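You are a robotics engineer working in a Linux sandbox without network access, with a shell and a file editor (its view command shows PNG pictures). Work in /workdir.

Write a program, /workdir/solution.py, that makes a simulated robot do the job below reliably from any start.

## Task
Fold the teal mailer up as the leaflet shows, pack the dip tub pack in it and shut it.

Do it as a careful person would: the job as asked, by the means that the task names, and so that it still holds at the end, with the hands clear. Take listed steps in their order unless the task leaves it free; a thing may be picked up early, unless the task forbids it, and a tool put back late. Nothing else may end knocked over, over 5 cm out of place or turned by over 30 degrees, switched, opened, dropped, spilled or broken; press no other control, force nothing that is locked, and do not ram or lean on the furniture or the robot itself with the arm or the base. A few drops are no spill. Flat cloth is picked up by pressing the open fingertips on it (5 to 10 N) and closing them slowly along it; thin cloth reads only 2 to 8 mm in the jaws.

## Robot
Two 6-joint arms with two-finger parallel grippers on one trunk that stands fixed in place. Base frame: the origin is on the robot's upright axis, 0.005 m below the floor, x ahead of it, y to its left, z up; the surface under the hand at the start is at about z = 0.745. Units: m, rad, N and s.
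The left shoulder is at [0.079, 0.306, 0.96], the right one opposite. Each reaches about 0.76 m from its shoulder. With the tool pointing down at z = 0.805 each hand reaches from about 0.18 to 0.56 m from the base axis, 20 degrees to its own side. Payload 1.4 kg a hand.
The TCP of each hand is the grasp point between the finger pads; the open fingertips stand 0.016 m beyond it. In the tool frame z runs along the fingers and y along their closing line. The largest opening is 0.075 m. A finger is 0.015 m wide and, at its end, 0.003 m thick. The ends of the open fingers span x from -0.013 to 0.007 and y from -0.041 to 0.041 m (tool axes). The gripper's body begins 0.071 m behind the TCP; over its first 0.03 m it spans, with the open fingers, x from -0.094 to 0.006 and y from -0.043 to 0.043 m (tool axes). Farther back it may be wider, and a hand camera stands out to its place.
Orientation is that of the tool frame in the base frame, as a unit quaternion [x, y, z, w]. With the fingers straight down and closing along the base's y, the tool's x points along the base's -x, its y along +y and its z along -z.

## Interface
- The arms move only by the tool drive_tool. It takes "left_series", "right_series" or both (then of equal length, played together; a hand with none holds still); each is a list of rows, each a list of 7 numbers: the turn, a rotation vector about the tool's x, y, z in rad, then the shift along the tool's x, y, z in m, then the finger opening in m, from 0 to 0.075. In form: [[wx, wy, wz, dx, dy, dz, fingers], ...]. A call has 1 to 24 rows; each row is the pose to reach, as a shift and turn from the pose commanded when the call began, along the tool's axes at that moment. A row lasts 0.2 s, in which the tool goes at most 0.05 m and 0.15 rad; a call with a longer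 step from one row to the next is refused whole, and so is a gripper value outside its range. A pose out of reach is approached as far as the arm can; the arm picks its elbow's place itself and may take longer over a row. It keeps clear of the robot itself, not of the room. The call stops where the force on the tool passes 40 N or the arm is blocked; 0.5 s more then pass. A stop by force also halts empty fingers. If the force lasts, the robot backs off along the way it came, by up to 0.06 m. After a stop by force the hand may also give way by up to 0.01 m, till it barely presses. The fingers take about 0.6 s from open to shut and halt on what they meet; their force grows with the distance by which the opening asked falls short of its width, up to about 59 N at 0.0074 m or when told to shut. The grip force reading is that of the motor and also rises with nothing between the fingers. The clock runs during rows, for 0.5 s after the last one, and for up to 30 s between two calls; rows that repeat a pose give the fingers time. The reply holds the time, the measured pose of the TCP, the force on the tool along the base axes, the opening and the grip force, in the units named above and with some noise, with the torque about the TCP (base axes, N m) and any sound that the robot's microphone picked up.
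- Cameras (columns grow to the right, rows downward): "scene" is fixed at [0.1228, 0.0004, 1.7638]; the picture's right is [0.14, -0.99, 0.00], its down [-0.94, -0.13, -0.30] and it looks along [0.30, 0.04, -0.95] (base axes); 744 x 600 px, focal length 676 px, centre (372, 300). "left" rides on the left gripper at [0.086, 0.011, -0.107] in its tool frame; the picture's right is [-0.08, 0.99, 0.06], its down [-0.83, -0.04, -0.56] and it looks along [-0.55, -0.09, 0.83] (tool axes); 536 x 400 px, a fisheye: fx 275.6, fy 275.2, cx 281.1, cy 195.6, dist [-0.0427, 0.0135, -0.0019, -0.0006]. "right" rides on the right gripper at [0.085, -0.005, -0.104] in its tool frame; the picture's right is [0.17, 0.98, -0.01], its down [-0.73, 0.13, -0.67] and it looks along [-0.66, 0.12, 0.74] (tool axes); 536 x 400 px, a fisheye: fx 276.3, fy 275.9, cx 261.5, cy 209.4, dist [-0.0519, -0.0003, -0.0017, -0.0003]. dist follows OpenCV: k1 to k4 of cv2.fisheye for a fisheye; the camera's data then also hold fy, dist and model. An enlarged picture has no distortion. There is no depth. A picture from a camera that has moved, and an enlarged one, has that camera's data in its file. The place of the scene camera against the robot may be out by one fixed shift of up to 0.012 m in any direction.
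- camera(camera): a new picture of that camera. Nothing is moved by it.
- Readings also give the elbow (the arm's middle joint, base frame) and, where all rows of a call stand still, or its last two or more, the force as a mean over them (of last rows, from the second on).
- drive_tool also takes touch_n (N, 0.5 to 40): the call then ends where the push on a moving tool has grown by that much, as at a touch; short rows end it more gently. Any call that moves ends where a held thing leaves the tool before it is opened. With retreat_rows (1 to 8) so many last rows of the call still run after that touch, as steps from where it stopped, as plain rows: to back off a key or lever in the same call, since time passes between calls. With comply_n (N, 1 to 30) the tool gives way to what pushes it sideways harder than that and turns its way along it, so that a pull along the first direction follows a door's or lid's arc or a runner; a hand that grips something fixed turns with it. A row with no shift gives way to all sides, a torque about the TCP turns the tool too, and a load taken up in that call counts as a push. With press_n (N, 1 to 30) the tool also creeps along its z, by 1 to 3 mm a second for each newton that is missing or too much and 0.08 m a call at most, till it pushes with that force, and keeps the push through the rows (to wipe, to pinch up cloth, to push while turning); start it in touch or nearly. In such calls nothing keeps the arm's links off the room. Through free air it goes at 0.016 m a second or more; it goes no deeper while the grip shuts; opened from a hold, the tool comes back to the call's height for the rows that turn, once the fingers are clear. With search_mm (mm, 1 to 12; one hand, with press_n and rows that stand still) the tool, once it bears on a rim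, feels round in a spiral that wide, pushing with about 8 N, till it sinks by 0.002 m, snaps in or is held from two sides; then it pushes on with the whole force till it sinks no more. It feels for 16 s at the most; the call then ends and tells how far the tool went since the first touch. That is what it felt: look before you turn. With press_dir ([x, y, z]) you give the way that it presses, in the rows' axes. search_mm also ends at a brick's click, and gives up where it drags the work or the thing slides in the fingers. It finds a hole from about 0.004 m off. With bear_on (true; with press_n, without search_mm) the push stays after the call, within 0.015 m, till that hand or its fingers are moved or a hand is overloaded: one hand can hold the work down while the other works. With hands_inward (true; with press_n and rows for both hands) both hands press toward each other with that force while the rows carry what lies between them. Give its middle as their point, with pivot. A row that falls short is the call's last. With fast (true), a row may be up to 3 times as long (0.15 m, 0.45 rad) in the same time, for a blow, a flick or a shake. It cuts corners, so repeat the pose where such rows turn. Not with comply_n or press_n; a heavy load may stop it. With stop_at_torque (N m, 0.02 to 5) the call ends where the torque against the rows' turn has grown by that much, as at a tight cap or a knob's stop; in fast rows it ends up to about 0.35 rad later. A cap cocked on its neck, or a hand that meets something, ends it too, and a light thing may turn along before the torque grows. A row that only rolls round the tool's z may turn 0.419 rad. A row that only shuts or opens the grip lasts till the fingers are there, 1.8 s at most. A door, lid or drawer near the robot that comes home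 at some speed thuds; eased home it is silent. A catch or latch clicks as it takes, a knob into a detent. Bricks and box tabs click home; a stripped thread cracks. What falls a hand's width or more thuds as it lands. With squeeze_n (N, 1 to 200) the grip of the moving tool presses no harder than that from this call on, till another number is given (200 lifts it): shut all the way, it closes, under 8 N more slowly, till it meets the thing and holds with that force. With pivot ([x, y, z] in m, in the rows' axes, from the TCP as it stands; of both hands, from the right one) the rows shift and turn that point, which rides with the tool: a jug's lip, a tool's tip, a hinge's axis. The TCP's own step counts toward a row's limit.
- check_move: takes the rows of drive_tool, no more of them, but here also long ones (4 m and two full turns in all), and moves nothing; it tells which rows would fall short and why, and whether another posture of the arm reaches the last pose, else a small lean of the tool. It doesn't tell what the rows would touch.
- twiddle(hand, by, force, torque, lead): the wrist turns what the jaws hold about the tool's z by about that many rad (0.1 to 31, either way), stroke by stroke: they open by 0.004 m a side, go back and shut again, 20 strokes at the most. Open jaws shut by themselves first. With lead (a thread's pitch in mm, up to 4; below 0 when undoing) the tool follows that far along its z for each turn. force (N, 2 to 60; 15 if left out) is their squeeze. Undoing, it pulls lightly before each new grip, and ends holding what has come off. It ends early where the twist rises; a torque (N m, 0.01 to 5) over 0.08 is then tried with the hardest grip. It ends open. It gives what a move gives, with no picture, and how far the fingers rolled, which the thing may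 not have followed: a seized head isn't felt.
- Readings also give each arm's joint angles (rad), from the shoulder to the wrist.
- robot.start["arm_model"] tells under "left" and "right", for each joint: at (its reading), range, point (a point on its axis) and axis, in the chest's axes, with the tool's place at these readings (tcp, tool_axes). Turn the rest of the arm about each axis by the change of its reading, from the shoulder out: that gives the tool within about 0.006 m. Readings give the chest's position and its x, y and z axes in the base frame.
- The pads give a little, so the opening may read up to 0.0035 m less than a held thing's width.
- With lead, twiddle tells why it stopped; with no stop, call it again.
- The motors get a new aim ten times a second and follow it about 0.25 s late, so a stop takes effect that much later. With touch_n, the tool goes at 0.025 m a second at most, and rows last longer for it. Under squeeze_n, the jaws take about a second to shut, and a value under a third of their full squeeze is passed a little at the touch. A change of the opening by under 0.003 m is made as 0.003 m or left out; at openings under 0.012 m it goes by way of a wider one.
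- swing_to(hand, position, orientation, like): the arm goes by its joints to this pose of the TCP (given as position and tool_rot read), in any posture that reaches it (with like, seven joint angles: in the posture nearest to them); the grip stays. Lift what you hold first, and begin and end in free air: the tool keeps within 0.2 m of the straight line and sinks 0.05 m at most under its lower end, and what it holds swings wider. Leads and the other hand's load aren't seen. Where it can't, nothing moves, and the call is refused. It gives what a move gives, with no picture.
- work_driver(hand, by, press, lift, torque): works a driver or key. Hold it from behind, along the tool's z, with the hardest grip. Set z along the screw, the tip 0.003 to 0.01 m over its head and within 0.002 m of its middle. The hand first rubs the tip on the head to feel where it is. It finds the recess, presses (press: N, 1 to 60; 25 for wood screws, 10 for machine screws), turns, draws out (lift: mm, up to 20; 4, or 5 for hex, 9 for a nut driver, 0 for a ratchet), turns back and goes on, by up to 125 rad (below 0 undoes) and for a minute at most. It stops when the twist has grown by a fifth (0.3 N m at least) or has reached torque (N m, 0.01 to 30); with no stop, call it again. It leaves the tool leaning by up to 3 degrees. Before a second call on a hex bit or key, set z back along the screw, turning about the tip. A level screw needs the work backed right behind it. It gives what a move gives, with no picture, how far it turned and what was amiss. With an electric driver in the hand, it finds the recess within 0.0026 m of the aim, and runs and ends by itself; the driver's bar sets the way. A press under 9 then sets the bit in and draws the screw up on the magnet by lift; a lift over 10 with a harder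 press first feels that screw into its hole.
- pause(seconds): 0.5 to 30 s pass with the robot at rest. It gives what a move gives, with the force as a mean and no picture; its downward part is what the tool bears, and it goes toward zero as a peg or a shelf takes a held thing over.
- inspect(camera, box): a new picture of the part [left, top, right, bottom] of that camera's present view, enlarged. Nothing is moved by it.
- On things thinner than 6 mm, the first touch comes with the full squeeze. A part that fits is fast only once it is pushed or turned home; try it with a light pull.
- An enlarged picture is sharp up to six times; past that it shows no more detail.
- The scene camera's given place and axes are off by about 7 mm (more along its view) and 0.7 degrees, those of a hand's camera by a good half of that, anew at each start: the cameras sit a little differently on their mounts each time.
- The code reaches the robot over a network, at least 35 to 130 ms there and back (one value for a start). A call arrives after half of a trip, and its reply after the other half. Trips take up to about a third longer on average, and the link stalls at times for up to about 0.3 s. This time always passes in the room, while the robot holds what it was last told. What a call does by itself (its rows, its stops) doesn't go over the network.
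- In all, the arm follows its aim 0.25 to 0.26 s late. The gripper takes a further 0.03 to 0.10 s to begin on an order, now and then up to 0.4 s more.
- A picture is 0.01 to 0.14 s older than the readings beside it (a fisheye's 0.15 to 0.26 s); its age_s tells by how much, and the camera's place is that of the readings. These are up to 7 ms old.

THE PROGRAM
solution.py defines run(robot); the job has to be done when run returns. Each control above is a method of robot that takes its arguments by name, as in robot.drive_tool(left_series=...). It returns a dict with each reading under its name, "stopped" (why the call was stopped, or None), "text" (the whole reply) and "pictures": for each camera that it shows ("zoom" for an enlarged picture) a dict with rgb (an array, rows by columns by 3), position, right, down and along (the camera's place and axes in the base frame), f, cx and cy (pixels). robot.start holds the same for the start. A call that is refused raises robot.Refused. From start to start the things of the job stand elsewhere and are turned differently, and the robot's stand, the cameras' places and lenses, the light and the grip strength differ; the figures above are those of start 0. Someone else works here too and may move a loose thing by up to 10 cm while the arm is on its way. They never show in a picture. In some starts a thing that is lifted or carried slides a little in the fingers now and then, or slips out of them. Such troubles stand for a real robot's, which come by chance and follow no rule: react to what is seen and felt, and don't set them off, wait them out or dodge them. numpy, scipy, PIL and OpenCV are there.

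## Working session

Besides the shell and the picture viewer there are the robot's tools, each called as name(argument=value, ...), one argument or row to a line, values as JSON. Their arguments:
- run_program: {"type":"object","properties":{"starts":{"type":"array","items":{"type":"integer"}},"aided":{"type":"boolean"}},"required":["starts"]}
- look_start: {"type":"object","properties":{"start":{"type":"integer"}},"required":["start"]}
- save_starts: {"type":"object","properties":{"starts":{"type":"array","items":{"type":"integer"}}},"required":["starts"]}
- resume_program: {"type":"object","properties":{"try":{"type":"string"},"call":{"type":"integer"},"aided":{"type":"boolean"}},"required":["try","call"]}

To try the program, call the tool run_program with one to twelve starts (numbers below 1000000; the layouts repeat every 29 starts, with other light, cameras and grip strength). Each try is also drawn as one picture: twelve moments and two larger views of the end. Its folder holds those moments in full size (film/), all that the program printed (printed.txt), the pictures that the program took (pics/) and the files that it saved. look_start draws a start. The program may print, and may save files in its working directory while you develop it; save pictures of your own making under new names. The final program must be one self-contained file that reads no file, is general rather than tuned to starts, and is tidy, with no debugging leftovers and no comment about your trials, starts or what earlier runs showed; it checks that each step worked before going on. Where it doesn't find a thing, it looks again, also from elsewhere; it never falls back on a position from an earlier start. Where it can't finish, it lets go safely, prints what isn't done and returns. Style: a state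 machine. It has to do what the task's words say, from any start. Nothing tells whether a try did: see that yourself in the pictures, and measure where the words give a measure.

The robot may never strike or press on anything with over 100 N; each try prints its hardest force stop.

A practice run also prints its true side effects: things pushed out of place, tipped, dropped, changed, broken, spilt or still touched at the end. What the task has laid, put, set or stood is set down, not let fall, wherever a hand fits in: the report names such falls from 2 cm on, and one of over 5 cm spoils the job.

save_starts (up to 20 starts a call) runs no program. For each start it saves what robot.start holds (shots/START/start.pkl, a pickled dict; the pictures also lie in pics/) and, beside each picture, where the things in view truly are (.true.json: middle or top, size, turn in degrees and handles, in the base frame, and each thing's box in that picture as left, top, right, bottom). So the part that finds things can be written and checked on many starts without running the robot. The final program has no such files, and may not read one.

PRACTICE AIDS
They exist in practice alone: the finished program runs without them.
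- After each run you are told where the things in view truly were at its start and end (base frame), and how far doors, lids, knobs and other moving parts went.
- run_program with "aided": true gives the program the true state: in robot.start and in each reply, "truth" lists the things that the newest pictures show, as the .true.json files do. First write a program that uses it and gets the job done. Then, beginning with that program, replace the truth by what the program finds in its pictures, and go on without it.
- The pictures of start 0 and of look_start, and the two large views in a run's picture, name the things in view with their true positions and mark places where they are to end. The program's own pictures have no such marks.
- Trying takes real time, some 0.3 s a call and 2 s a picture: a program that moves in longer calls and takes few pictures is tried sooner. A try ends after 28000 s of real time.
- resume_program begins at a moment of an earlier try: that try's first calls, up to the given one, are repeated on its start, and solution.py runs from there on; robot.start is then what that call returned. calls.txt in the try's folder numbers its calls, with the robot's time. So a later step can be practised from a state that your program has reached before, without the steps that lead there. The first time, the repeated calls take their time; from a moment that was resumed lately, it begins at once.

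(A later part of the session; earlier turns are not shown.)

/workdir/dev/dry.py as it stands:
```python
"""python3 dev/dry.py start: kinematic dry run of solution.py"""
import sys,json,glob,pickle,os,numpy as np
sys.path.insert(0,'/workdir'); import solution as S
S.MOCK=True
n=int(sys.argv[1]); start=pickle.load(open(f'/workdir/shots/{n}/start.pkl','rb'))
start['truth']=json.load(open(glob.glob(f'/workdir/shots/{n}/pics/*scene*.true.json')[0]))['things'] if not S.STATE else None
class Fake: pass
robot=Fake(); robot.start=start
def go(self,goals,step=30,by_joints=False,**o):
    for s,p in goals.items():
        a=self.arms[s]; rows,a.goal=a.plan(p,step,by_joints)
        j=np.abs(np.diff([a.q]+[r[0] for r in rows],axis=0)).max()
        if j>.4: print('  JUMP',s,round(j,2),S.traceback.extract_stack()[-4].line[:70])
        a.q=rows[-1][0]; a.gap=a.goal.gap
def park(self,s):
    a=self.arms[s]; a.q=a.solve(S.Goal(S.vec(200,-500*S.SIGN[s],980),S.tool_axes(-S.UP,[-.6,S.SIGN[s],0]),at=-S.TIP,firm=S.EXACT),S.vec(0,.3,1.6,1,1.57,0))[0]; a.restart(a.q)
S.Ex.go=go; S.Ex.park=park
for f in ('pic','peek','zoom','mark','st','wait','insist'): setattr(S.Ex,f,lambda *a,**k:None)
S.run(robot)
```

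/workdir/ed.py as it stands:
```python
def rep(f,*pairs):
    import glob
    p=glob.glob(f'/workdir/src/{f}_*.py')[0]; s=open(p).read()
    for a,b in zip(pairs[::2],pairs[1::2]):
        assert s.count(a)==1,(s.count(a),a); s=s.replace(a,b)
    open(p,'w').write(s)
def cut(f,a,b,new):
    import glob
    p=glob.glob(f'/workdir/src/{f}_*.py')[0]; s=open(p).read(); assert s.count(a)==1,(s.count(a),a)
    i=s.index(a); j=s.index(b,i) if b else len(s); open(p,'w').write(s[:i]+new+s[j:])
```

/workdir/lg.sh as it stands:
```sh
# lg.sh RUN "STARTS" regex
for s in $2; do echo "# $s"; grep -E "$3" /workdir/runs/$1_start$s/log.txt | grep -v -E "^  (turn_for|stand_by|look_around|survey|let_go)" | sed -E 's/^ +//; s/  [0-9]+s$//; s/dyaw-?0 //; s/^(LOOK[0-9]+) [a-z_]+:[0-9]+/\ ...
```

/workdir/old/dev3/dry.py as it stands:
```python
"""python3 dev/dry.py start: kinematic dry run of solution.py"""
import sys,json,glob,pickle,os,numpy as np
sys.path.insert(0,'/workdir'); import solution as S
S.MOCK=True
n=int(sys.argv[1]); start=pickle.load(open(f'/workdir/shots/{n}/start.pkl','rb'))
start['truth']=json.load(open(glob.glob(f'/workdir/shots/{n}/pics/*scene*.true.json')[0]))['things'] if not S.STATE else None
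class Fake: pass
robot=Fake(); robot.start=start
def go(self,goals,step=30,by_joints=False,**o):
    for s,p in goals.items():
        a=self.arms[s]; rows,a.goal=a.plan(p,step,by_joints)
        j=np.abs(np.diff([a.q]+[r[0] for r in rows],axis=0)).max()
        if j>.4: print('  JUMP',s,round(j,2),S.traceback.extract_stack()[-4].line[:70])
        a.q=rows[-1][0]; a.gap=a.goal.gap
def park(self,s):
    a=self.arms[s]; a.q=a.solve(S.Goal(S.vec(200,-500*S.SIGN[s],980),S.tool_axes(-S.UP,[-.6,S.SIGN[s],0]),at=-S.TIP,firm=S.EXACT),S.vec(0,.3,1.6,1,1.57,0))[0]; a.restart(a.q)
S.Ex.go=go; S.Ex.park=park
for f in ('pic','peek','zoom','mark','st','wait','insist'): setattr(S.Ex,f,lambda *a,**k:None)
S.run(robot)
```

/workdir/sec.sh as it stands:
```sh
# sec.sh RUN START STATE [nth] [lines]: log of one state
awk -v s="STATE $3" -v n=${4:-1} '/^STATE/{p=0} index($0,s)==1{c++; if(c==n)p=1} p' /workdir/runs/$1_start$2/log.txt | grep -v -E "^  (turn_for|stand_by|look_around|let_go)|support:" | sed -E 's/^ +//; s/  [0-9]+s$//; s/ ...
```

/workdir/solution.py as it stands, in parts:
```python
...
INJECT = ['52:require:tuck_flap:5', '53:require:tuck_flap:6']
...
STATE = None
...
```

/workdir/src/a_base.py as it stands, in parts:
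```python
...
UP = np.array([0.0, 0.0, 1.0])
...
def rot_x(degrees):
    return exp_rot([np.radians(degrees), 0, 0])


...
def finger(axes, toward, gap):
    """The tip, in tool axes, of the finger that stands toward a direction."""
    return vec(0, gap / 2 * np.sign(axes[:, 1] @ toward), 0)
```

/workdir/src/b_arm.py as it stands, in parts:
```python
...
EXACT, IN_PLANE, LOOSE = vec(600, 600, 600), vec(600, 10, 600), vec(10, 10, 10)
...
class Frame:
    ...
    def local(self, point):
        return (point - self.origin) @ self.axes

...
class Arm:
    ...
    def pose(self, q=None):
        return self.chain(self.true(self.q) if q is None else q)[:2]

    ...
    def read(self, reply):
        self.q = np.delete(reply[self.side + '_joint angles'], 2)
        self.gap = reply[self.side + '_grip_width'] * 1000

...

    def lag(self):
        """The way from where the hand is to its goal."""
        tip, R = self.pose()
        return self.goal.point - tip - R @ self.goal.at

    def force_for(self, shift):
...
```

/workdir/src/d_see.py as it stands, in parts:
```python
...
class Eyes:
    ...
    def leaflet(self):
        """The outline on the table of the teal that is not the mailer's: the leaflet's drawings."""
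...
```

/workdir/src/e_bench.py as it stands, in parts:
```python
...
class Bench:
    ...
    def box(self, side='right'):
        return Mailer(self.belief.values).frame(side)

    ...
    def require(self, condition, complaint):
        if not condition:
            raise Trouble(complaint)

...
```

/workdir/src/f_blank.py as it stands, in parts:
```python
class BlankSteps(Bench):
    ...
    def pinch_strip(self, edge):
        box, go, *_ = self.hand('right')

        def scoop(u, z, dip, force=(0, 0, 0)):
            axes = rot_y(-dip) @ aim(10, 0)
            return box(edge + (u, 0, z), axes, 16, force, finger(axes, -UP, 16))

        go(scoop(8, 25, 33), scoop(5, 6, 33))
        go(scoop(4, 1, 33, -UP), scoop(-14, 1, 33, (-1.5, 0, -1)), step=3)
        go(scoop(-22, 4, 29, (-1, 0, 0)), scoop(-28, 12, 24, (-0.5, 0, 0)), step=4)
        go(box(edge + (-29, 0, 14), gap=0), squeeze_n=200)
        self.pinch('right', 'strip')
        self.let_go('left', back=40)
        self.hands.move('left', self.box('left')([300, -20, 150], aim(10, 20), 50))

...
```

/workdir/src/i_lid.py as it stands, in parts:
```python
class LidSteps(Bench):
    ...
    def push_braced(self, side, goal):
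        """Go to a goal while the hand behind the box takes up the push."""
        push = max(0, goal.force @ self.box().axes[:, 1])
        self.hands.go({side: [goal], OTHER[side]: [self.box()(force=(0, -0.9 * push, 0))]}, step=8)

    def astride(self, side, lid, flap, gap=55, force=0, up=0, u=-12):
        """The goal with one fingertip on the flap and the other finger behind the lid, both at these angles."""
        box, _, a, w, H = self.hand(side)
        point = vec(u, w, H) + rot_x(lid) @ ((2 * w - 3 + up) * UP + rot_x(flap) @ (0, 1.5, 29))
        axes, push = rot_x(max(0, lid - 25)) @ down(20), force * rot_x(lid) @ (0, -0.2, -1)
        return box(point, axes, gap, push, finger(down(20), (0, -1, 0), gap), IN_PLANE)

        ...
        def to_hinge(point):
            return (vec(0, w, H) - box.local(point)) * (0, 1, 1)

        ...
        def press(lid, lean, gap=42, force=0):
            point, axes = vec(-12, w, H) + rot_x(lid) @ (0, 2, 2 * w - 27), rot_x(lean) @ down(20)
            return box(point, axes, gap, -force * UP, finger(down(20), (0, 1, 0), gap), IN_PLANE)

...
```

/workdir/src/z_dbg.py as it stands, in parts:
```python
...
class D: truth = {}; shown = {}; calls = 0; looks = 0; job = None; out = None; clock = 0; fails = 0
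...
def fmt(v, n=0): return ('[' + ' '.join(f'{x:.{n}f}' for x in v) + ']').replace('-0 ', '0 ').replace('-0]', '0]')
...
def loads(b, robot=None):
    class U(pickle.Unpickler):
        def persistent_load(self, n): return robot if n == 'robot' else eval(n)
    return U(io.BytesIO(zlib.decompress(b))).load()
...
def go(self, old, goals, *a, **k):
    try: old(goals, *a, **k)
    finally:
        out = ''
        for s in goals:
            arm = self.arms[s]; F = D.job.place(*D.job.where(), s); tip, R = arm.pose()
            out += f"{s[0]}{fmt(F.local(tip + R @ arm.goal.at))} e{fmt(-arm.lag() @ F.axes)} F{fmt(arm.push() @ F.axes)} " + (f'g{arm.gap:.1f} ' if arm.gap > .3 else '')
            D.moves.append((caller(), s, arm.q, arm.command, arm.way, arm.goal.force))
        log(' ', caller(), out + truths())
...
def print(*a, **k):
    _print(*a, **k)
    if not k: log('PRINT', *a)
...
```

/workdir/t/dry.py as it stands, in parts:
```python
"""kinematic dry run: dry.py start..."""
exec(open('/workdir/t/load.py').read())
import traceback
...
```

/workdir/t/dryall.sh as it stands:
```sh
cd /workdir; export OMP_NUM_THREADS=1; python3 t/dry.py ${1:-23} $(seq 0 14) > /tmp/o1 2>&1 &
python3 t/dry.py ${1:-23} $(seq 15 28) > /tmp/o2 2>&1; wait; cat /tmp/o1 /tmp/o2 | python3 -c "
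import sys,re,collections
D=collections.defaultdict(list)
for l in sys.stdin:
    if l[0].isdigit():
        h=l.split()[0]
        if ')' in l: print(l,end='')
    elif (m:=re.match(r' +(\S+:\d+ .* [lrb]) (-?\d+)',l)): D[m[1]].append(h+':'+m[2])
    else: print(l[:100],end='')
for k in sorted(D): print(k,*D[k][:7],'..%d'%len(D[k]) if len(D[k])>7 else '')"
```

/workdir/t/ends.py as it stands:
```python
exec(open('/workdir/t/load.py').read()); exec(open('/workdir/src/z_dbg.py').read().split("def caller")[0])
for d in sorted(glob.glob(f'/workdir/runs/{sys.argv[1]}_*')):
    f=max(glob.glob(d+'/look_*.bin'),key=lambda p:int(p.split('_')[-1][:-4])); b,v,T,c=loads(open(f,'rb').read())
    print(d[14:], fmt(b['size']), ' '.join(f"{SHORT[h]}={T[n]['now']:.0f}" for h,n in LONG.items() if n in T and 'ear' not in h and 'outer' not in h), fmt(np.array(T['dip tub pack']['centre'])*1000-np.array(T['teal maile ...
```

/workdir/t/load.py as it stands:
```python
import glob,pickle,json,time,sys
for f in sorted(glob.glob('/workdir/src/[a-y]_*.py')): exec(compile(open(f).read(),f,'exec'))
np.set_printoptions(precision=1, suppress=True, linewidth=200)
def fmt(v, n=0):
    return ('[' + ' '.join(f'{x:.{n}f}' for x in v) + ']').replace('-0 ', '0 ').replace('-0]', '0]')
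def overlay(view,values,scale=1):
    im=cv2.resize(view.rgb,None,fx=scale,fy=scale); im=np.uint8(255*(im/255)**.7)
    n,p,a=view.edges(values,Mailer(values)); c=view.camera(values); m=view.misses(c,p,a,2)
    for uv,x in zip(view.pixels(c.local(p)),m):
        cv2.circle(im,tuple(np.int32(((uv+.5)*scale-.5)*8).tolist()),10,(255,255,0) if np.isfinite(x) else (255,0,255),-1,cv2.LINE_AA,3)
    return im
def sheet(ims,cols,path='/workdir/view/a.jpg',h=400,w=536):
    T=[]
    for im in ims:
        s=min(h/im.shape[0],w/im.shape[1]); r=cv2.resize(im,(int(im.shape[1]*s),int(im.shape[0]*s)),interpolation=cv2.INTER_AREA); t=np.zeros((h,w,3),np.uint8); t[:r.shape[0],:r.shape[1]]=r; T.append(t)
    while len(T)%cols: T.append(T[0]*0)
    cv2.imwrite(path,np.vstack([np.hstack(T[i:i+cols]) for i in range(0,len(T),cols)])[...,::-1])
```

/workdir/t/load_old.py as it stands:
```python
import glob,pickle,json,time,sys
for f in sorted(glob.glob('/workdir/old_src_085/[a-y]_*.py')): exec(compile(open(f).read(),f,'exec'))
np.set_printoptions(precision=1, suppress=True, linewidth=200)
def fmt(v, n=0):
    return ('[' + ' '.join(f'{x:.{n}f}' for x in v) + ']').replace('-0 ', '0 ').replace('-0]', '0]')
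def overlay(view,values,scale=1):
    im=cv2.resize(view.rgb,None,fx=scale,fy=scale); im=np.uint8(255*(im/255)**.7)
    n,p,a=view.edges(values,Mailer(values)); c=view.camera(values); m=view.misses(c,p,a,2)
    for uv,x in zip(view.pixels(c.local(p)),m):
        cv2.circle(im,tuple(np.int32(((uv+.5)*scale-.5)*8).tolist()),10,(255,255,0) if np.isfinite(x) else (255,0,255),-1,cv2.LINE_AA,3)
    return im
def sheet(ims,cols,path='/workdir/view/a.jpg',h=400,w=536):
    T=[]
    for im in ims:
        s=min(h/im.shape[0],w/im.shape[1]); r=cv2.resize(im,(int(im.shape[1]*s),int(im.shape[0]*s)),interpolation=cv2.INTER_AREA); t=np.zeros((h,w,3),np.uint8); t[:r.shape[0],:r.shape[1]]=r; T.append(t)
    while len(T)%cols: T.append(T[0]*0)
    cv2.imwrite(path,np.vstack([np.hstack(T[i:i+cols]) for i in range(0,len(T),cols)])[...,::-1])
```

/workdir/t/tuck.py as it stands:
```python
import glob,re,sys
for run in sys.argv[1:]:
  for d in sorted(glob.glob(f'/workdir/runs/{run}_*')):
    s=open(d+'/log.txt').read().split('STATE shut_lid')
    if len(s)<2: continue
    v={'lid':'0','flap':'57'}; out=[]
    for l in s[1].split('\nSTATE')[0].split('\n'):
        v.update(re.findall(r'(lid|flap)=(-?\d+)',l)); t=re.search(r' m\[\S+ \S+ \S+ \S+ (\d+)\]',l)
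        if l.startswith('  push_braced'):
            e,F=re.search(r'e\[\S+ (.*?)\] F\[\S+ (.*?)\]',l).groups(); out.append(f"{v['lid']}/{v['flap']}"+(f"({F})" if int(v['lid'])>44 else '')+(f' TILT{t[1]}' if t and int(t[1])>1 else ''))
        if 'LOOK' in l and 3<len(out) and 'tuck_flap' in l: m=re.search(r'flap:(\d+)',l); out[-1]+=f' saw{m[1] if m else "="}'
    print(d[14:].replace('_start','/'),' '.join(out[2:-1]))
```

```bash
cd /workdir && sh sec.sh 094 35 align 1 14; sed -n '60,100p' t/dry.py; python3 t/tuck.py 094 2>&1 | tail -14; python3 t/ends.py 094 2>&1 | tail -14
```

```text
STATE align call 69 t=100 real=127
42 l[118 1 71] e[-1 1 1] F[0 0 -1] r[67 0 70] e[0 0 0] F[0 0 0] 
43 l[118 -3 14] e[-1 -3 -1] F[0 0 2] r[71 0 13] e[3 0 -2] F[0 0 0] 
LOOK9 ok 440/490 [353 -8 -128] d[6 -1 -3] dyaw0
45 l[118 -3 5] e[-1 -3 2] F[0 0 -6] r[71 1 5] e[3 1 2] F[-1 0 -9] 
46 l[103 -125 6] e[10 22 3] F[-2 -4 -8] r[53 -25 5] e[4 0 2] F[-3 -2 -9] m[268 66 744 -102 0] 
49 l[93 -145 73] e[0 2 3] F[0 0 -3] r[47 -26 72] e[-2 -1 2] F[0 0 -1] 
22 l[255 -552 217] e[-1 0 1] F[0 0 -1] r[398 261 219] e[1 -1 0] F[0 0 0] 
LOOK10 ok 242/248 [327 55 -101] d[5 -1 -3] dyaw0
PACK scene [502 -274 91] [495 -274 762 -90 0]
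for n in map(int,sys.argv[2:]):
    s=pickle.load(open(f'shots/{n}/start.pkl','rb')); T={t['name']:t for f in sorted(glob.glob(f'shots/{n}/pics/*.true.json')) for t in json.load(open(f))['things']}
    r=Fake(); r.start=s; r.camera=lambda camera:s; J=Job(r); e=J.eyes; W=Fake(); SAID={}
    e.overview=e.view('scene'); e.belief.search(e.overview); e.take_in([e.overview]); lf=e.leaflet(); e.leaflet=lambda:lf; e.view=lambda *a:e.overview
    m=T['teal mailer']; J.belief.values[4:6]+=np.array(m['centre'][:2])*1000-J.where()[:2]-(5,0); J.belief.values[3]=m['centre'][2]*1000-4
    for a in J.hands.arms.values(): a.table=J.belief.values[3]
    if NOISE:
        rng=np.random.default_rng(n+100*NOISE)
        for a in J.hands.arms.values():
            for k in (' joints',' base'): J.belief.values[INDEX[a.side+k]]+=rng.normal(0,1,6)*SPREADS[a.side+k]
            a.recalibrate(J.belief[a.side+' joints'],J.belief[a.side+' base'],a.table)
        def jiggle(*a): look0(*a); J.belief.values[4:7]+=rng.normal(0,1,3)*((8,8,4) if J.belief['lift'][1]>20 else (2,2,.7))
        Eyes.look=jiggle
    t=T['dip tub pack']; W.pack=vec(t['centre'][0]*1000-5,t['centre'][1]*1000,t['yaw']); head=f"{n} {fmt(J.where())} pack{fmt(W.pack)}"
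    while (st:=J.next_step()) and J.tries[st]<2:
        J.tries[st]+=1; nth=J.tries[st]; st=(st[0].name.lower(),*st[1:]); getattr(J,st[0])(*st[1:])
        if st[0]=='shut_lid': J.belief.fold(('lid','flap'),(91,88) if nth>1 else (54,50),4)
        if st[0]=='align': J.belief.put(J.place(J.blank_x,70,-92),1,1)
        if st[0]=='park_pack': head+='>'+fmt(W.pack)
    print(head,f'x{J.blank_x:.0f}/{J.box_x:.0f}',st or '')
    for k,(v,text) in SAID.items(): print('   ',*k,f'{v:.0f}',text)
094/0 14/104 17/110 17/110 20/115 30/115 saw1729 40/124 49/124(3 -5) 58/124(3 -3) 68/121(2 -2)
094/21 17/100 20/107 29/107 29/107 29/107 41/107 saw1729 48/119(4 -4) 56/119(4 -3) 63/119(3 -2) 72/117(3 -1)
094/31 16/102 18/108 18/108 18/113 22/118 32/118 saw1729 41/124 49/124(2 -3) 57/124(2 -3) 66/124(3 -3)
094/37 15/102 17/109 17/109 19/117 28/117 saw1729 36/126 44/126 52/126(2 -3) 61/126(2 -3)
094/50 15/107 15/114 19/118 30/118 saw1729 39/128 48/128(2 -4) 58/128(2 -2) 69/124(3 -2)
094/52 14/106 14/112 18/116 25/121 saw1729
094/53 15/105 17/111 17/111 24/114 35/114 saw1729 45/119(2 -3) 53/119(2 -2) 61/119(3 -2)
094/54 14/104 14/111 17/114 26/117 saw1729 36/122 44/122 54/122(4 -5) 68/117(4 -3)
094/55 14/106 14/112 19/114 31/114 saw1729 40/120 50/120(2 -4) 60/118(2 -2) 71/116(3 -2)
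094_start0 [99 56 59] F=89 B=91 lid=91 flap=88 Lt=80 Li=99 Lw=94 Rt=79 Ri=100 Rw=95 [0 2 22]
094_start21 [95 60 61] F=89 B=91 lid=91 flap=89 Lt=81 Li=98 Lw=93 Rt=80 Ri=99 Rw=93 [0 1 21]
094_start31 [103 56 53] F=90 B=91 lid=91 flap=88 Lt=80 Li=99 Lw=95 Rt=80 Ri=99 Rw=92 [3 -3 21]
094_start35 [93 56 53] F=0 B=0 lid=-0 flap=0 Lt=0 Li=-0 Lw=0 Rt=1 Ri=1 Rw=0 [232 -374 18]
094_start37 [97 50 53] F=89 B=91 lid=92 flap=88 Lt=81 Li=98 Lw=95 Rt=80 Ri=99 Rw=95 [3 3 22]
094_start50 [95 60 61] F=89 B=91 lid=91 flap=89 Lt=80 Li=99 Lw=92 Rt=81 Ri=98 Rw=89 [4 3 21]
094_start52 [92 49 57] F=89 B=91 lid=92 flap=88 Lt=81 Li=98 Lw=93 Rt=80 Ri=100 Rw=91 [-6 -5 21]
094_start53 [103 57 58] F=89 B=91 lid=91 flap=88 Lt=81 Li=98 Lw=94 Rt=80 Ri=99 Rw=94 [13 0 22]
094_start54 [97 51 53] F=89 B=91 lid=91 flap=88 Lt=80 Li=99 Lw=95 Rt=80 Ri=100 Rw=94 [-1 -2 21]
094_start55 [100 55 56] F=89 B=91 lid=91 flap=88 Lt=80 Li=99 Lw=94 Rt=80 Ri=99 Rw=94 [1 -2 22]
```

```bash
cd /workdir && cat src/i_lid.py; sh lg.sh 094 "37 31" 'STATE shut|FAILED|PRINT|INJECT'
```

```text
class LidSteps(Bench):
    """The flap, the wings and shutting the lid."""

    LID_AND_FLAP = ((91, 88), (78, 95), (65, 100), (54, 50), (35, 65), (10, 65))     # how they can come to rest

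    def fold_flap(self):
        """Pinch the flap from above and twist it toward the front."""
        _, go, a, w, H = self.hand('left')

        def grip(lid, flap, radius=16, gap=0, force=0, u=a - 31):
            R = rot_x(self.belief['back'] - 90 + lid)
            point = vec(u, w, H) + R @ ((2 * w - 3) * UP + radius * rot_x(flap) @ UP)
            return self.box('left')(point, R @ rot_x(flap) @ down(30), gap, R @ (0, force, 0), firm=IN_PLANE)

        self.hold_front('right', 8, a - 35, H - 16, 35)
        self.turn_for('left', grip(0, 0, gap=50))
        self.eyes.look()
        lid, flap = self.belief['lid'], self.belief['flap']
        go(grip(lid, flap, 25, 50, u=a + 130)._replace(firm=LOOSE), grip(lid, flap, 22, 50, u=a + 15))
        go(grip(lid, flap, gap=50), step=12)
        self.pinch('left', 'flap')
        go(*[grip(lid, flap, force=1) for lid, flap in ((0, 20), (-5, 50), (-10, 75), (-15, 100))], step=8)
        self.hands.wait(6)
        go(grip(-5, 65), step=12)
        go(grip(-3, 60, gap=35), grip(-3, 60, 50, 35, u=a + 50))
        self.holds['left'] = None
        self.stand_by('left')
        self.belief.fold('flap', 56, 6)
        self.eyes.look()

    def crease_wing(self, side):
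        """Pinch a wing and twist it through the stiff first part of its fold."""
        def grip(angle, radius=26, gap=0):
            point = vec(a - 10.7, w, H + 58) + rot_z(-angle) @ (radius, 0, 0)
            return self.box(side)(point, aim(angle, 38, -90), gap, firm=EXACT)

        _, go, a, w, H = self.hand(side)
        self.hold_front(OTHER[side], 14)
        self.turn_for(side, grip(0, gap=40))
        go(grip(0, H + 50, 40)._replace(firm=LOOSE))
        self.eyes.look()
        angle = self.belief[f'{side} wing']
        go(grip(angle, H + 5, 40), grip(angle, gap=40), step=15)
        self.pinch(side, 'wing')
        go(grip(30), grip(45), grip(58), step=6)
        self.hands.wait(3)
        go(grip(35), grip(32, gap=30), grip(32, H + 10, 30), step=12)
        self.holds[side] = None
        self.belief.fold(f'{side} wing', 30, 6)
        self.eyes.look()

    def fold_wing(self, side):
        """Push a wing in with one finger of the open jaws, then close them on it and the lid."""
        _, go, a, w, H = self.hand(side)

        def jaws(u, v, gap=50, force=(0, 0, 0)):
            return self.box(side)([a - 10.7 + u, w + v, H + 44], aim(0, 20, -90), gap, force, vec(0, gap / 2, 0), EXACT)

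        def sweep(angle, force):
            R = rot_z(-angle)
            return jaws(*(R @ (28, 3, 0))[:2], force=R @ (0, -force, 0))

        self.hold_front(OTHER[side], 14)
        self.turn_for(side, sweep(0, 0))
        go(jaws(H + 50, 15)._replace(firm=LOOSE))
        self.eyes.look()
        go(jaws(H + 10, 15), jaws(26, 15))
        go(sweep(30, 0), step=8)
        self.hands.follow(side, [sweep(angle, 2) for angle in (55, 80, 100)], 2, step=8)
        go(sweep(115, 1), jaws(-20, -20, 46, (-1.2, 0, 0)), step=8)
        go(*[jaws(*stage, (-1, 0, 0)) for stage in ((-21, -20, 25), (-23, -16, 19), (-25, -11, 13))], step=5)
        self.hands.wait(8)
        self.require(self.hands.arms[side].gap < 20, f'the {side} wing stands across the jaws')
        go(jaws(-23, -17, 20), jaws(-20, -22, 27), jaws(-12, -26, 34), jaws(10, -27, 34), step=2)
        go(jaws(60, -28))
        self.stand_by(side)
        self.eyes.look(4, f'{side} wing', (97, 50))

    def back_up(self, side):
        """Lay the closed fingers high against the back wall, so that the box can neither slide nor tip away."""
        def behind(u, v):
            return self.box(side)([u, w + v, H - 15], aim(-8, 30), 0, at=BALL, firm=EXACT)

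        _, go, a, w, H = self.hand(side)
        self.turn_for(side, behind(0, 0))
        go(behind(a + 40, 28)._replace(firm=LOOSE))
        self.eyes.look()
        go(behind(a, 26), behind(30, 20), step=15)
        go(behind(22, 9), step=5)
        self.holds[side] = 'back wall'

    def push_braced(self, side, goal):
        """Go to a goal while the hand behind the box takes up the push."""
        push = max(0, goal.force @ self.box().axes[:, 1])
        self.hands.go({side: [goal], OTHER[side]: [self.box()(force=(0, -0.9 * push, 0))]}, step=8)

    def astride(self, side, lid, flap, gap=55, force=0, up=0, u=-12):
        """The goal with one fingertip on the flap and the other finger behind the lid, both at these angles."""
        box, _, a, w, H = self.hand(side)
        point = vec(u, w, H) + rot_x(lid) @ ((2 * w - 3 + up) * UP + rot_x(flap) @ (0, 1.5, 29))
        axes, push = rot_x(max(0, lid - 25)) @ down(20), force * rot_x(lid) @ (0, -0.2, -1)
        return box(point, axes, gap, push, finger(down(20), (0, -1, 0), gap), IN_PLANE)

    def bend_flap(self, side, goal, extra):
        """Go to a goal astride the flap, pushing harder toward the lid's hinge while the flap holds the finger off.
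        Returns the extra push and by how much the finger is still held off."""
        box, _, a, w, H = self.hand(side)

        def to_hinge(point):
            return (vec(0, w, H) - box.local(point)) * (0, 1, 1)

        for _ in range(3):
            self.push_braced(side, goal._replace(force=goal.force + extra * box.axes @ unit(to_hinge(goal.point))))
            reached = goal.point - self.hands.arms[side].lag()
            off = np.linalg.norm(to_hinge(reached)) - np.linalg.norm(to_hinge(goal.point))
            extra = np.clip(extra + 0.3 * (off - 1.5), 0, 3)
            if off < 3:
                break
        return extra, off

    def tuck_flap(self, side):
        """Hold flap and lid in the V of the open jaws and swing them down till the flap is behind the front wall."""
        _, go, a, w, H = self.hand(side)
        arm, astride = self.hands.arms[side], partial(self.astride, side)
        lid, flap = self.belief['lid'], self.belief['flap']
        go(astride(lid, flap, up=30, u=a + 130)._replace(firm=LOOSE), astride(lid, flap, up=30))
        self.eyes.look()
        lid, flap = self.belief['lid'], self.belief['flap']
        go(astride(lid, flap, up=20), astride(lid, flap, up=5), step=8)
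        for stage in ((lid, flap + 6, 55, 1), (4 + 0.85 * lid, 90, 55, 3), (12 + 0.65 * lid, 108, 48, 4)):
            self.push_braced(side, astride(*stage))
            self.require(np.linalg.norm(arm.lag()) < 22, 'the lid does not swing down')
        extra = 0
        for stage in ((16 + 0.55 * lid, 112, 34, 4), (26 + 0.35 * lid, 114, 34, 3), (36 + 0.15 * lid, 114, 34, 2.7)):
            extra, off = self.bend_flap(side, astride(*stage), extra)
        self.belief.fold(('lid', 'flap'), (36 + 0.15 * lid, 112), 7)
        self.eyes.look()
        self.require(self.belief['flap'] > 92, 'the flap has slipped out of the jaws')
        extra, off = self.bend_flap(side, astride(46, 114, 31, 2.5), extra)
        self.require(off < 7, 'the flap does not bend far enough')
        for angle in (54, 62):
            extra, off = self.bend_flap(side, astride(angle, 114, 31, 2.5), extra)
        self.push_braced(side, astride(70, 114, 31, 2.5))
        self.require(arm.lag()[2] > -11, 'the flap does not go in')

    def press_lid(self, side):
        """Press the lid home with the rear finger, for long enough to set its crease."""
        box, go, a, w, H = self.hand(side)

        def press(lid, lean, gap=42, force=0):
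            point, axes = vec(-12, w, H) + rot_x(lid) @ (0, 2, 2 * w - 27), rot_x(lean) @ down(20)
            return box(point, axes, gap, -force * UP, finger(down(20), (0, 1, 0), gap), IN_PLANE)

        self.push_braced(side, press(71, 30, 33, 1))
        go(press(73, 10, 36, 1), press(75, 0, force=1), step=8)
        go(press(80, -4, force=1.5), press(90, -4, force=2), press(90, -4, force=7), step=5)
        self.hands.wait(10)
        go(press(90, -4), press(70, 0), box([0, -w, H + 100]), step=10)
        self.stand_by(side)

    def shut_lid(self):
        """Shut the lid with one hand while the other, on the side away from the leaflet, backs the box up."""
        side = min(SIDES, key=lambda side: self.off_leaflet(self.box(side).world([200, 200, 0])))
        self.free(OTHER[side])
        self.turn_for(side, self.astride(side, 0, 60, 40))
        self.back_up(OTHER[side])
        self.tuck_flap(side)
        self.press_lid(side)
        self.free(OTHER[side])
        self.eyes.look(10, ('lid', 'flap'), self.LID_AND_FLAP)
# 37
STATE shut_lid call 685 t=929 real=2306
STATE shut_lid call 753 t=1006 real=2451
PRINT The mailer is folded, packed and shut.
# 31
STATE shut_lid call 665 t=866 real=2185
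STATE shut_lid call 735 t=945 real=2338
PRINT The mailer is folded, packed and shut.
```

```bash
cd /workdir && sh sec.sh 094 37 shut_lid 1 40 | tail -22; echo; sh sec.sh 094 31 shut_lid 1 40 | tail -14; echo; sh sec.sh 094 31 shut_lid 2 40 | tail -12; grep -c "STATE shut_lid" runs/09[1-4]*/log.txt | tr '\n' ' ' | sed 's/runs\///g; s/_start/\//g; s/\/log.txt//g'
```

```text
80 r[29 68 35] e[-1 -3 -3] F[0 0 0] 
81 r[23 58 36] e[1 -1 -2] F[0 0 0] m[394 -4 751 -90 0] 
18 l[-12 26 198] e[-1 -2 0] F[0 0 0] g55.1 
LOOK57 ok 307/370 [439 -3 -91] d[-5 2 0] dyaw-1 F:90/90 B:90/90
21 l[-10 27 168] e[1 -1 -5] F[0 0 1] g55.1 flap=64 
87 l[-10 23 164] e[2 -3 -1] F[-1 0 -2] g55.1 r[23 59 36] e[1 -1 -2] F[0 0 0] lid=2 flap=70 
87 l[-10 8 150] e[2 -7 0] F[0 1 -4] g55.1 r[23 59 36] e[1 -1 -2] F[0 0 0] lid=8 flap=89 
87 l[-9 -2 138] e[2 -6 2] F[-1 1 -6] g48.2 r[23 59 36] e[1 -2 -2] F[0 0 0] B=91 lid=15 flap=102 
87 l[-10 -3 132] e[2 -4 2] F[0 1 -5] g34.3 r[22 59 36] e[1 -2 -2] F[0 0 0] lid=17 flap=109 
87 l[-10 -4 131] e[2 -4 1] F[0 1 -5] g34.3 r[22 59 36] e[1 -2 -2] F[0 0 0] 
87 l[-9 -9 122] e[2 3 3] F[0 1 -4] g34.3 r[21 59 38] e[-1 -1 1] F[0 -1 0] lid=19 flap=117 
87 l[-9 -19 111] e[2 4 3] F[-1 2 -5] g34.4 r[21 58 37] e[-1 -3 -1] F[0 -1 0] lid=28 
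LOOK58 ok 173/244 [440 -2 -90] d[-4 2 0] F:90/90 B:90/91 Lw:99/95
87 l[-9 -22 102] e[3 9 8] F[-2 2 -5] g30.6 r[22 60 38] e[0 -1 0] F[0 -1 0] lid=36 flap=126 
87 l[-9 -28 91] e[3 8 8] F[-1 2 -4] g30.7 r[22 60 39] e[0 -1 0] F[0 -1 0] lid=44 
87 l[-11 -32 79] e[1 7 9] F[-1 2 -3] g30.7 r[22 60 39] e[0 0 1] F[0 -2 0] lid=52 
87 l[-10 -33 66] e[2 7 8] F[-1 2 -3] g30.8 r[22 60 38] e[0 0 0] F[0 -2 0] m[396 -5 751 -90 0] lid=61 
87 l[-16 -9 89] e[-4 9 10] F[0 -1 -2] g33.4 r[22 65 40] e[0 4 2] F[0 0 0] m[397 -11 751 -90 0] flap=117 
47 l[-19 -7 84] e[-7 13 10] F[0 -1 -3] g42.2 m[396 -14 751 -90 0] lid=64 flap=80 
48 l[-20 -16 62] e[-8 7 6] F[1 -1 -6] g42.1 lid=84 flap=59 
50 l[3 -49 151] e[3 1 -3] F[0 0 1] g42.1 m[390 -9 751 -91 0] lid=52 flap=62 
LOOK65 ok 342/411 [434 -8 -91] d[-6 2 0] F:90/91 B:90/91 Lw:99/95

87 l[-12 -2 144] e[1 -5 2] F[0 2 -6] g33.7 r[24 64 36] e[1 -3 -2] F[0 -1 0] 
87 l[-11 -3 139] e[1 -6 -3] F[0 2 -4] g33.7 r[24 64 36] e[2 -4 -2] F[0 -1 0] flap=113 
87 l[-12 -9 133] e[0 3 2] F[0 2 -5] g33.8 r[22 64 37] e[0 -3 -1] F[0 -1 0] lid=22 flap=118 
87 l[-12 -21 121] e[0 3 3] F[-1 2 -5] g33.9 r[22 64 37] e[-1 -3 -1] F[0 -1 0] lid=32 
LOOK56 ok 134/176 [437 1 -90] d[-9 2 2] dyaw1 F:90/90 B:90/91
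87 l[-12 -28 107] e[0 6 4] F[-1 2 -4] g30.6 r[23 66 36] e[0 -3 -2] F[0 -1 0] lid=41 flap=124 
87 l[-12 -35 94] e[0 5 4] F[-1 2 -3] g30.7 r[23 66 36] e[0 -3 -2] F[0 -1 0] lid=49 
87 l[-12 -41 81] e[0 4 5] F[-1 2 -3] g30.6 r[23 66 36] e[0 -3 -1] F[0 -1 0] lid=57 
87 l[-11 -43 66] e[1 3 4] F[-1 3 -3] g30.7 r[23 66 36] e[0 -3 -2] F[0 -1 0] lid=66 
87 l[-17 -18 90] e[-5 6 7] F[0 0 -2] g32.0 r[23 72 38] e[0 3 0] F[1 -1 0] m[392 -6 737 -90 0] flap=111 
47 l[-18 -16 85] e[-6 10 8] F[0 -1 -2] g42.4 flap=72 
48 l[-19 -23 61] e[-7 6 6] F[0 0 -8] g42.3 m[390 -6 737 -90 0] lid=85 flap=58 
50 l[0 -57 151] e[0 0 -2] F[0 0 1] g42.3 m[386 -4 737 -91 0] lid=53 flap=60 
LOOK63 ok 324/413 [433 -2 -90] d[-9 2 2] dyaw1 F:90/91 B:90/91

87 l[-7 -39 96] e[5 -5 -6] F[0 2 -2] g30.3 r[24 67 38] e[0 1 0] F[0 -2 0] m[389 3 737 -95 0] lid=56 
87 l[-4 -48 81] e[8 -8 -8] F[0 2 0] g30.4 r[24 64 40] e[0 -1 1] F[-1 -1 0] m[387 5 737 -97 0] lid=64 flap=105 
87 l[-3 -47 82] e[9 -7 -8] F[-1 3 -1] g30.2 r[24 64 37] e[0 -2 -1] F[0 -3 0] 
87 l[-4 -46 82] e[8 -6 -8] F[-1 4 -2] g30.2 r[23 64 39] e[-1 -1 0] F[0 -3 0] 
87 l[-3 -48 69] e[9 -4 -7] F[0 4 -1] g30.2 r[24 64 37] e[0 -1 -1] F[0 -4 0] m[389 4 737 -98 0] lid=71 
87 l[-6 -50 57] e[6 -4 -5] F[-1 4 -2] g30.0 r[25 68 37] e[1 2 -1] F[0 -2 0] m[391 2 737 -99 0] lid=77 flap=100 
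87 l[-11 -27 79] e[1 -3 -4] F[0 0 0] g33.0 r[25 68 37] e[1 2 -1] F[0 0 0] m[391 -1 737 -99 0] 
47 l[-13 -23 77] e[-1 3 0] F[0 -1 0] g42.0 m[389 -1 737 -99 0] 
48 l[-14 -30 54] e[-2 0 -2] F[1 0 -5] g41.9 lid=92 flap=88 
50 l[0 -58 151] e[0 -1 -2] F[0 0 0] g41.9 
LOOK73 ok 367/485 [435 -7 -98] d[-9 2 2] dyaw1 F:90/90 B:90/91
PRINT The mailer is folded, packed and shut.
091/13:1 091/14:1 091/15:1 091/16:1 091/17:0 091/18:1 091/19:1 091/2:1 091/20:1 091/21:1 091/3:0 091/9:1 092/0:1 092/17:1 092/23:1 092/25:1 092/26:1 092/27:1 092/28:1 092/3:1 092/30:1 092/33:1 092/37:1 092/39:1 093/40:1 093/41:2 093/42:2 093/43:1 093/44:1 093/45:1 093/46:1 093/47:0 093/48:1 093/49:1 093/50:4 093/51:1 094/0:1 094/21:1 094/31:2 094/35:0 094/37:2 094/50:1 094/52:3 094/53:2 094/54:1 094/55:1 
```

```bash
cd /workdir; sed -n '/def tuck_flap/,/def shut_lid/p' old_src_092/i_lid.py; python3 t/tuck.py 092 | awk '{print $1,$(NF-3),$(NF-2),$(NF-1),$NF}' | tr '\n' ';'; grep -n "flap" src/c_model.py; for s in 0 21 50 53 54 55; do grep -B1 -m1 "press_lid" runs/094_start$s/log.txt >/dev/null; grep -B2 -m1 "press_lid" runs/094_start$s/log.txt | cut -c1-62,95-160 | sed "s/^/$s /"; done
```

```text
8:PANELS = ['floor', 'front', 'back', 'lid', 'flap', *parts('left', *PARTS), *parts('right', *PARTS)]
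21:    wall, lid, flap = a - 3, a - 10.7, a - 15.7
25:    corner = vec(flap - radius, far + H - 6 - radius) + radius * np.array(arc[:5])
34:              [(-flap, far), (flap, far), *corner, *corner[::-1] * (-1, 1)]]
0   push_braced:1687 l[-9 -44 70] e[3 2 2] F[-1 2 -2] g31.0 r[22=68 flap=121 
0   push_braced:1687 l[-16 -19 94] e[-4 5 5] F[0 -1 -1] g32.5 r[382 -7 746 -90 0] flap=111 
0   press_lid:1747 l[-17 -15 90] e[-6 10 7] F[0 -1 -1] g42.6 fla
21   push_braced:1687 r[-8 -50 72] e[4 -1 0] F[-1 3 -1] g29.6 l[2415 3 739 -89 0] lid=72 flap=117 
21   push_braced:1687 r[-14 -24 95] e[-2 3 2] F[0 0 -1] g34.4 l[29 8 739 -89 0] flap=103 
21   press_lid:1747 r[-15 -18 92] e[-3 11 5] F[0 -1 -3] g42.4 m[4
50   push_braced:1687 r[-9 -47 75] e[2 2 3] F[-1 3 -2] g29.9 l[2469 flap=124 
50   push_braced:1687 r[-16 -24 98] e[-4 3 5] F[0 0 -2] g31.5 l[22 7 739 -91 0] flap=114 
50   press_lid:1747 r[-18 -18 95] e[-6 11 8] F[1 -1 -1] g41.6 fla
53   push_braced:1687 l[-8 -51 61] e[5 -4 -5] F[-1 3 -1] g30.2 r[d=75 flap=108 
53   push_braced:1687 l[-14 -24 88] e[-2 1 1] F[0 0 -2] g33.5 r[29 4 739 -97 0] lid=72 flap=102 
53   press_lid:1747 l[-14 -21 86] e[-2 6 4] F[0 -1 -1] g42.5 m[40
54   push_braced:1687 l[-11 -40 60] e[1 1 2] F[-1 4 -3] g30.4 r[2d=68 flap=117 
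54   push_braced:1687 l[-17 -12 86] e[-5 7 7] F[0 -1 -2] g31.6 r[02 -13 734 -92 0] flap=106 
54   press_lid:1747 l[-18 -5 85] e[-6 16 11] F[0 -2 -2] g42.5 lid
55   push_braced:1687 l[-11 -45 65] e[1 0 2] F[-1 3 -2] g30.8 r[2d=71 flap=116 
55   push_braced:1687 l[-15 -20 90] e[-3 3 5] F[0 0 -2] g31.8 r[200 -9 747 -91 0] flap=104 
55   press_lid:1747 l[-17 -14 87] e[-5 11 8] F[0 -1 -2] g41.8 awk: cmd. line:1: (FILENAME=- FNR=1) fatal: attempt to access field -2
```

```bash
cd /workdir && cp -r src old_src_094 && python3 - <<'E'
from ed import *
rep('i','''        self.push_braced(side, astride(70, 114, 31, 2.5))
        self.require(arm.lag()[2] > -11, 'the flap does not go in')
''','''        for stage in ((70, 114, 31, 2.5), (75, 110, 31, 2), (80, 106, 31, 1.5)):
            self.push_braced(side, astride(*stage))
            over_wall = self.box(side).local(arm.reached())[2] - H
            if over_wall < max(H - 50, 6):
                break
        self.require(over_wall < H - 39, 'the flap does not go in')
''',
'''            reached = goal.point - self.hands.arms[side].lag()
            off = np.linalg.norm(to_hinge(reached)) - np.linalg.norm(to_hinge(goal.point))
''','''            off = np.linalg.norm(to_hinge(self.hands.arms[side].reached())) - np.linalg.norm(to_hinge(goal.point))
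''',
'rot_x(max(0, lid - 25))','rot_x(np.clip(lid - 25, 0, 48))',
'press(71, 30, 33, 1)','press(73, 30, 33, 1)','press(73, 10, 36, 1), press(75, 0, force=1)','press(74, 10, 36, 1), press(76, 0, force=1)')
rep('b','''    def lag(self):
        """The way from where the hand is to its goal."""
        tip, R = self.pose()
        return self.goal.point - tip - R @ self.goal.at
''','''    def reached(self):
        """Where the tool's point has got to that was sent to the goal."""
        tip, R = self.pose()
        return tip + R @ self.goal.at

    def lag(self):
        return self.goal.point - self.reached()
''','''        tip, R = arm.pose()
        arm.goal = arm.goal._replace(point=tip + R @ arm.goal.at)
''','''        arm.goal = arm.goal._replace(point=arm.reached())
''')
rep('f','force, finger(axes, -UP, 16))','force, finger(axes, -UP, 16), IN_PLANE)')
E
sh t/dryall.sh
```

```text
fold_ear:27 PACK r 0:-13 2:-11 3:-13 4:-12 5:-13 6:-15 7:-14 ..23
fold_ear:28 PACK r 0:-14 2:-15 4:-14 5:-14 11:-14 13:-14 14:-13 ..13
fold_flap:24 ARMS b 1:4 22:-0 23:6 25:3 
fold_flap:24 dev l 1:24 23:23 25:26 27:24 
fold_flap:26 ARMS b 1:4 22:-0 23:6 25:3 
fold_flap:27 dev l 19:23 
hand_over:132 PACK r 2:-14 3:-14 7:-14 8:-13 9:-14 12:-10 21:-14 ..9
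park_pack:78 jump r 3:131 8:46 
pinch:61 PACK r 12:-13 
sight_pack:42 dev r 20:24 
```

```bash
cd /workdir && export OMP_NUM_THREADS=1; (python3 t/dry.py 2 12 9 6 11 | grep -E "^[0-9]|pinch|hand_over" > /tmp/a1 &) ; sed 's#/workdir/src/#/workdir/old_src_094/#' t/load.py > /tmp/load_old.py; sed "s#/workdir/t/load.py#/tmp/load_old.py#" t/dry.py > /tmp/dry_old.py; python3 /tmp/dry_old.py 2 12 9 6 11 | grep -E "^[0-9]|pinch|hand_over"; sleep 3; echo NEW; cat /tmp/a1
```

```text
12 [460 180 -93] pack[574 -75 39]>[591 -235 180] x420/391 
    pinch_strip:112 dev l 12 [-6 -10 0]
9 [467 154 -111] pack[407 -168 -23]>[595 -235 180] x420/385 
    pinch_strip:112 dev l 12 [-7 -10 0]
6 [298 27 -128] pack[318 -253 135]>[505 -275 -90] x298/375 
    pinch_strip:106 dev r 10 [0 10 1]
    pinch_strip:107 dev r 10 [0 10 1]
    pinch_strip:108 dev r 9 [0 9 1]
    pinch_strip:112 dev l 12 [-9 -8 -1]
    hand_over:144 dev r 4 [-2 -4 0]
11 [264 107 -88] pack[358 -185 174]>[555 -235 180] x300/375 
    pinch_strip:106 dev r 9 [0 9 1]
    pinch_strip:107 dev r 9 [0 9 1]
    pinch_strip:108 dev r 9 [0 9 1]
    pinch_strip:112 dev l 10 [-8 -7 0]
    hand_over:144 dev r 8 [-4 -7 0]
NEW
12 [460 180 -93] pack[574 -75 39]>[591 -235 180] x420/391 
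    pinch:61 PACK r -13 
    pinch_strip:112 dev l 12 [-6 -10 0]
    hand_over:132 PACK r -10 
    hand_over:144 dev r 6 [-3 -5 0]
9 [467 154 -111] pack[407 -168 -23]>[595 -235 180] x420/385 
    pinch_strip:112 dev l 12 [-7 -10 0]
    hand_over:132 PACK r -14 
    hand_over:144 dev r 7 [-4 -6 0]
6 [298 27 -128] pack[318 -253 135]>[505 -275 -90] x298/375 
    pinch_strip:106 dev r 10 [0 10 0]
    pinch_strip:107 dev r 10 [0 10 0]
    pinch_strip:108 dev r 9 [0 9 0]
    pinch_strip:112 dev l 12 [-9 -8 -1]
    hand_over:144 dev r 7 [-3 -7 0]
11 [264 107 -88] pack[358 -185 174]>[555 -235 180] x300/375 
    pinch_strip:106 dev r 9 [0 9 0]
    pinch_strip:107 dev r 9 [0 9 0]
    pinch_strip:108 dev r 9 [0 9 0]
    pinch_strip:112 dev l 10 [-8 -7 0]
    hand_over:144 dev r 8 [-3 -8 0]
```

```bash
cd /workdir && python3 - <<'E'
from ed import *
rep('f','go(box(edge + (-29, 0, 14), gap=0), squeeze_n=200)','go(box(edge + (-29, 0, 14), gap=0, firm=LOOSE), squeeze_n=200)')
E
export OMP_NUM_THREADS=1; python3 t/dry.py 2 12 6 | grep -E "^[0-9]|pinch|hand_over"
python3 - <<'E'
exec(open('/workdir/t/load.py').read())
exec(compile(open('/workdir/src/z_dbg.py').read(),'z','exec')); INJECT=[]; D.rules=[]
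import re
for d in sorted(glob.glob('runs/09[34]_start*')):
    m=sorted(glob.glob(d+'/mark_*'),key=lambda f:int(re.findall(r'\d+',f)[-1]))[4]
    try: J,truth,_,_=loads(open(m,'rb').read())
    except Exception as e: print(d,e); continue
    if J.leaflet is not None and J.blank_x<330: print(d[5:],round(J.blank_x),round(J.box_x),fmt(J.leaflet[:,0][J.leaflet[:,0,0].argmin()]),[ (n,fmt(np.array(t['centre'])*1000),t.get('size'),t.get('yaw')) for n,t in truth.items() if 'leaf' in n])
E
grep -n "def leaflet" -A28 src/d_see.py
```

```text
12 [460 180 -93] pack[574 -75 39]>[591 -235 180] x420/391 
    pinch_strip:112 dev l 12 [-6 -10 0]
6 [298 27 -128] pack[318 -253 135]>[505 -275 -90] x298/375 
    pinch_strip:106 dev r 10 [0 10 0]
    pinch_strip:107 dev r 10 [0 10 0]
    pinch_strip:108 dev r 9 [0 9 0]
    pinch_strip:112 dev l 12 [-9 -8 -1]
    hand_over:144 dev r 4 [-2 -4 0]
093_start40 300 384 [640 -23] []
093_start42 300 381 [598 63] []
093_start47 308 377 [677 77] []
093_start48 300 381 [616 90] [('mailer leaflet', '[704 121 879]', [0.42, 0.193, 0.265], -86.0)]
093_start51 318 378 [595 385] []
094_start0 329 379 [680 227] []
094_start35 256 375 [387 242] [('mailer leaflet', '[697 -21 875]', [0.42, 0.193, 0.265], -97.0)]
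094_start54 328 382 [585 60] []
381:    def leaflet(self):
382-        """The outline on the table of the teal that is not the mailer's: the leaflet's drawings."""
383-        values = self.belief.values
384-        teal = self.overview.on_table(values, self.overview.teal > 0, 30)[::7]
385-        blank = cv2.convexHull(np.float32(Mailer(values).points[:, :2]))
386-        others = [p for p in teal if p[0] > self.belief['place'][0] and cv2.pointPolygonTest(blank, p, True) < -25]
387-        far_behind = (2000, 0)
388-        return cv2.convexHull(np.float32([*others, far_behind]))
```

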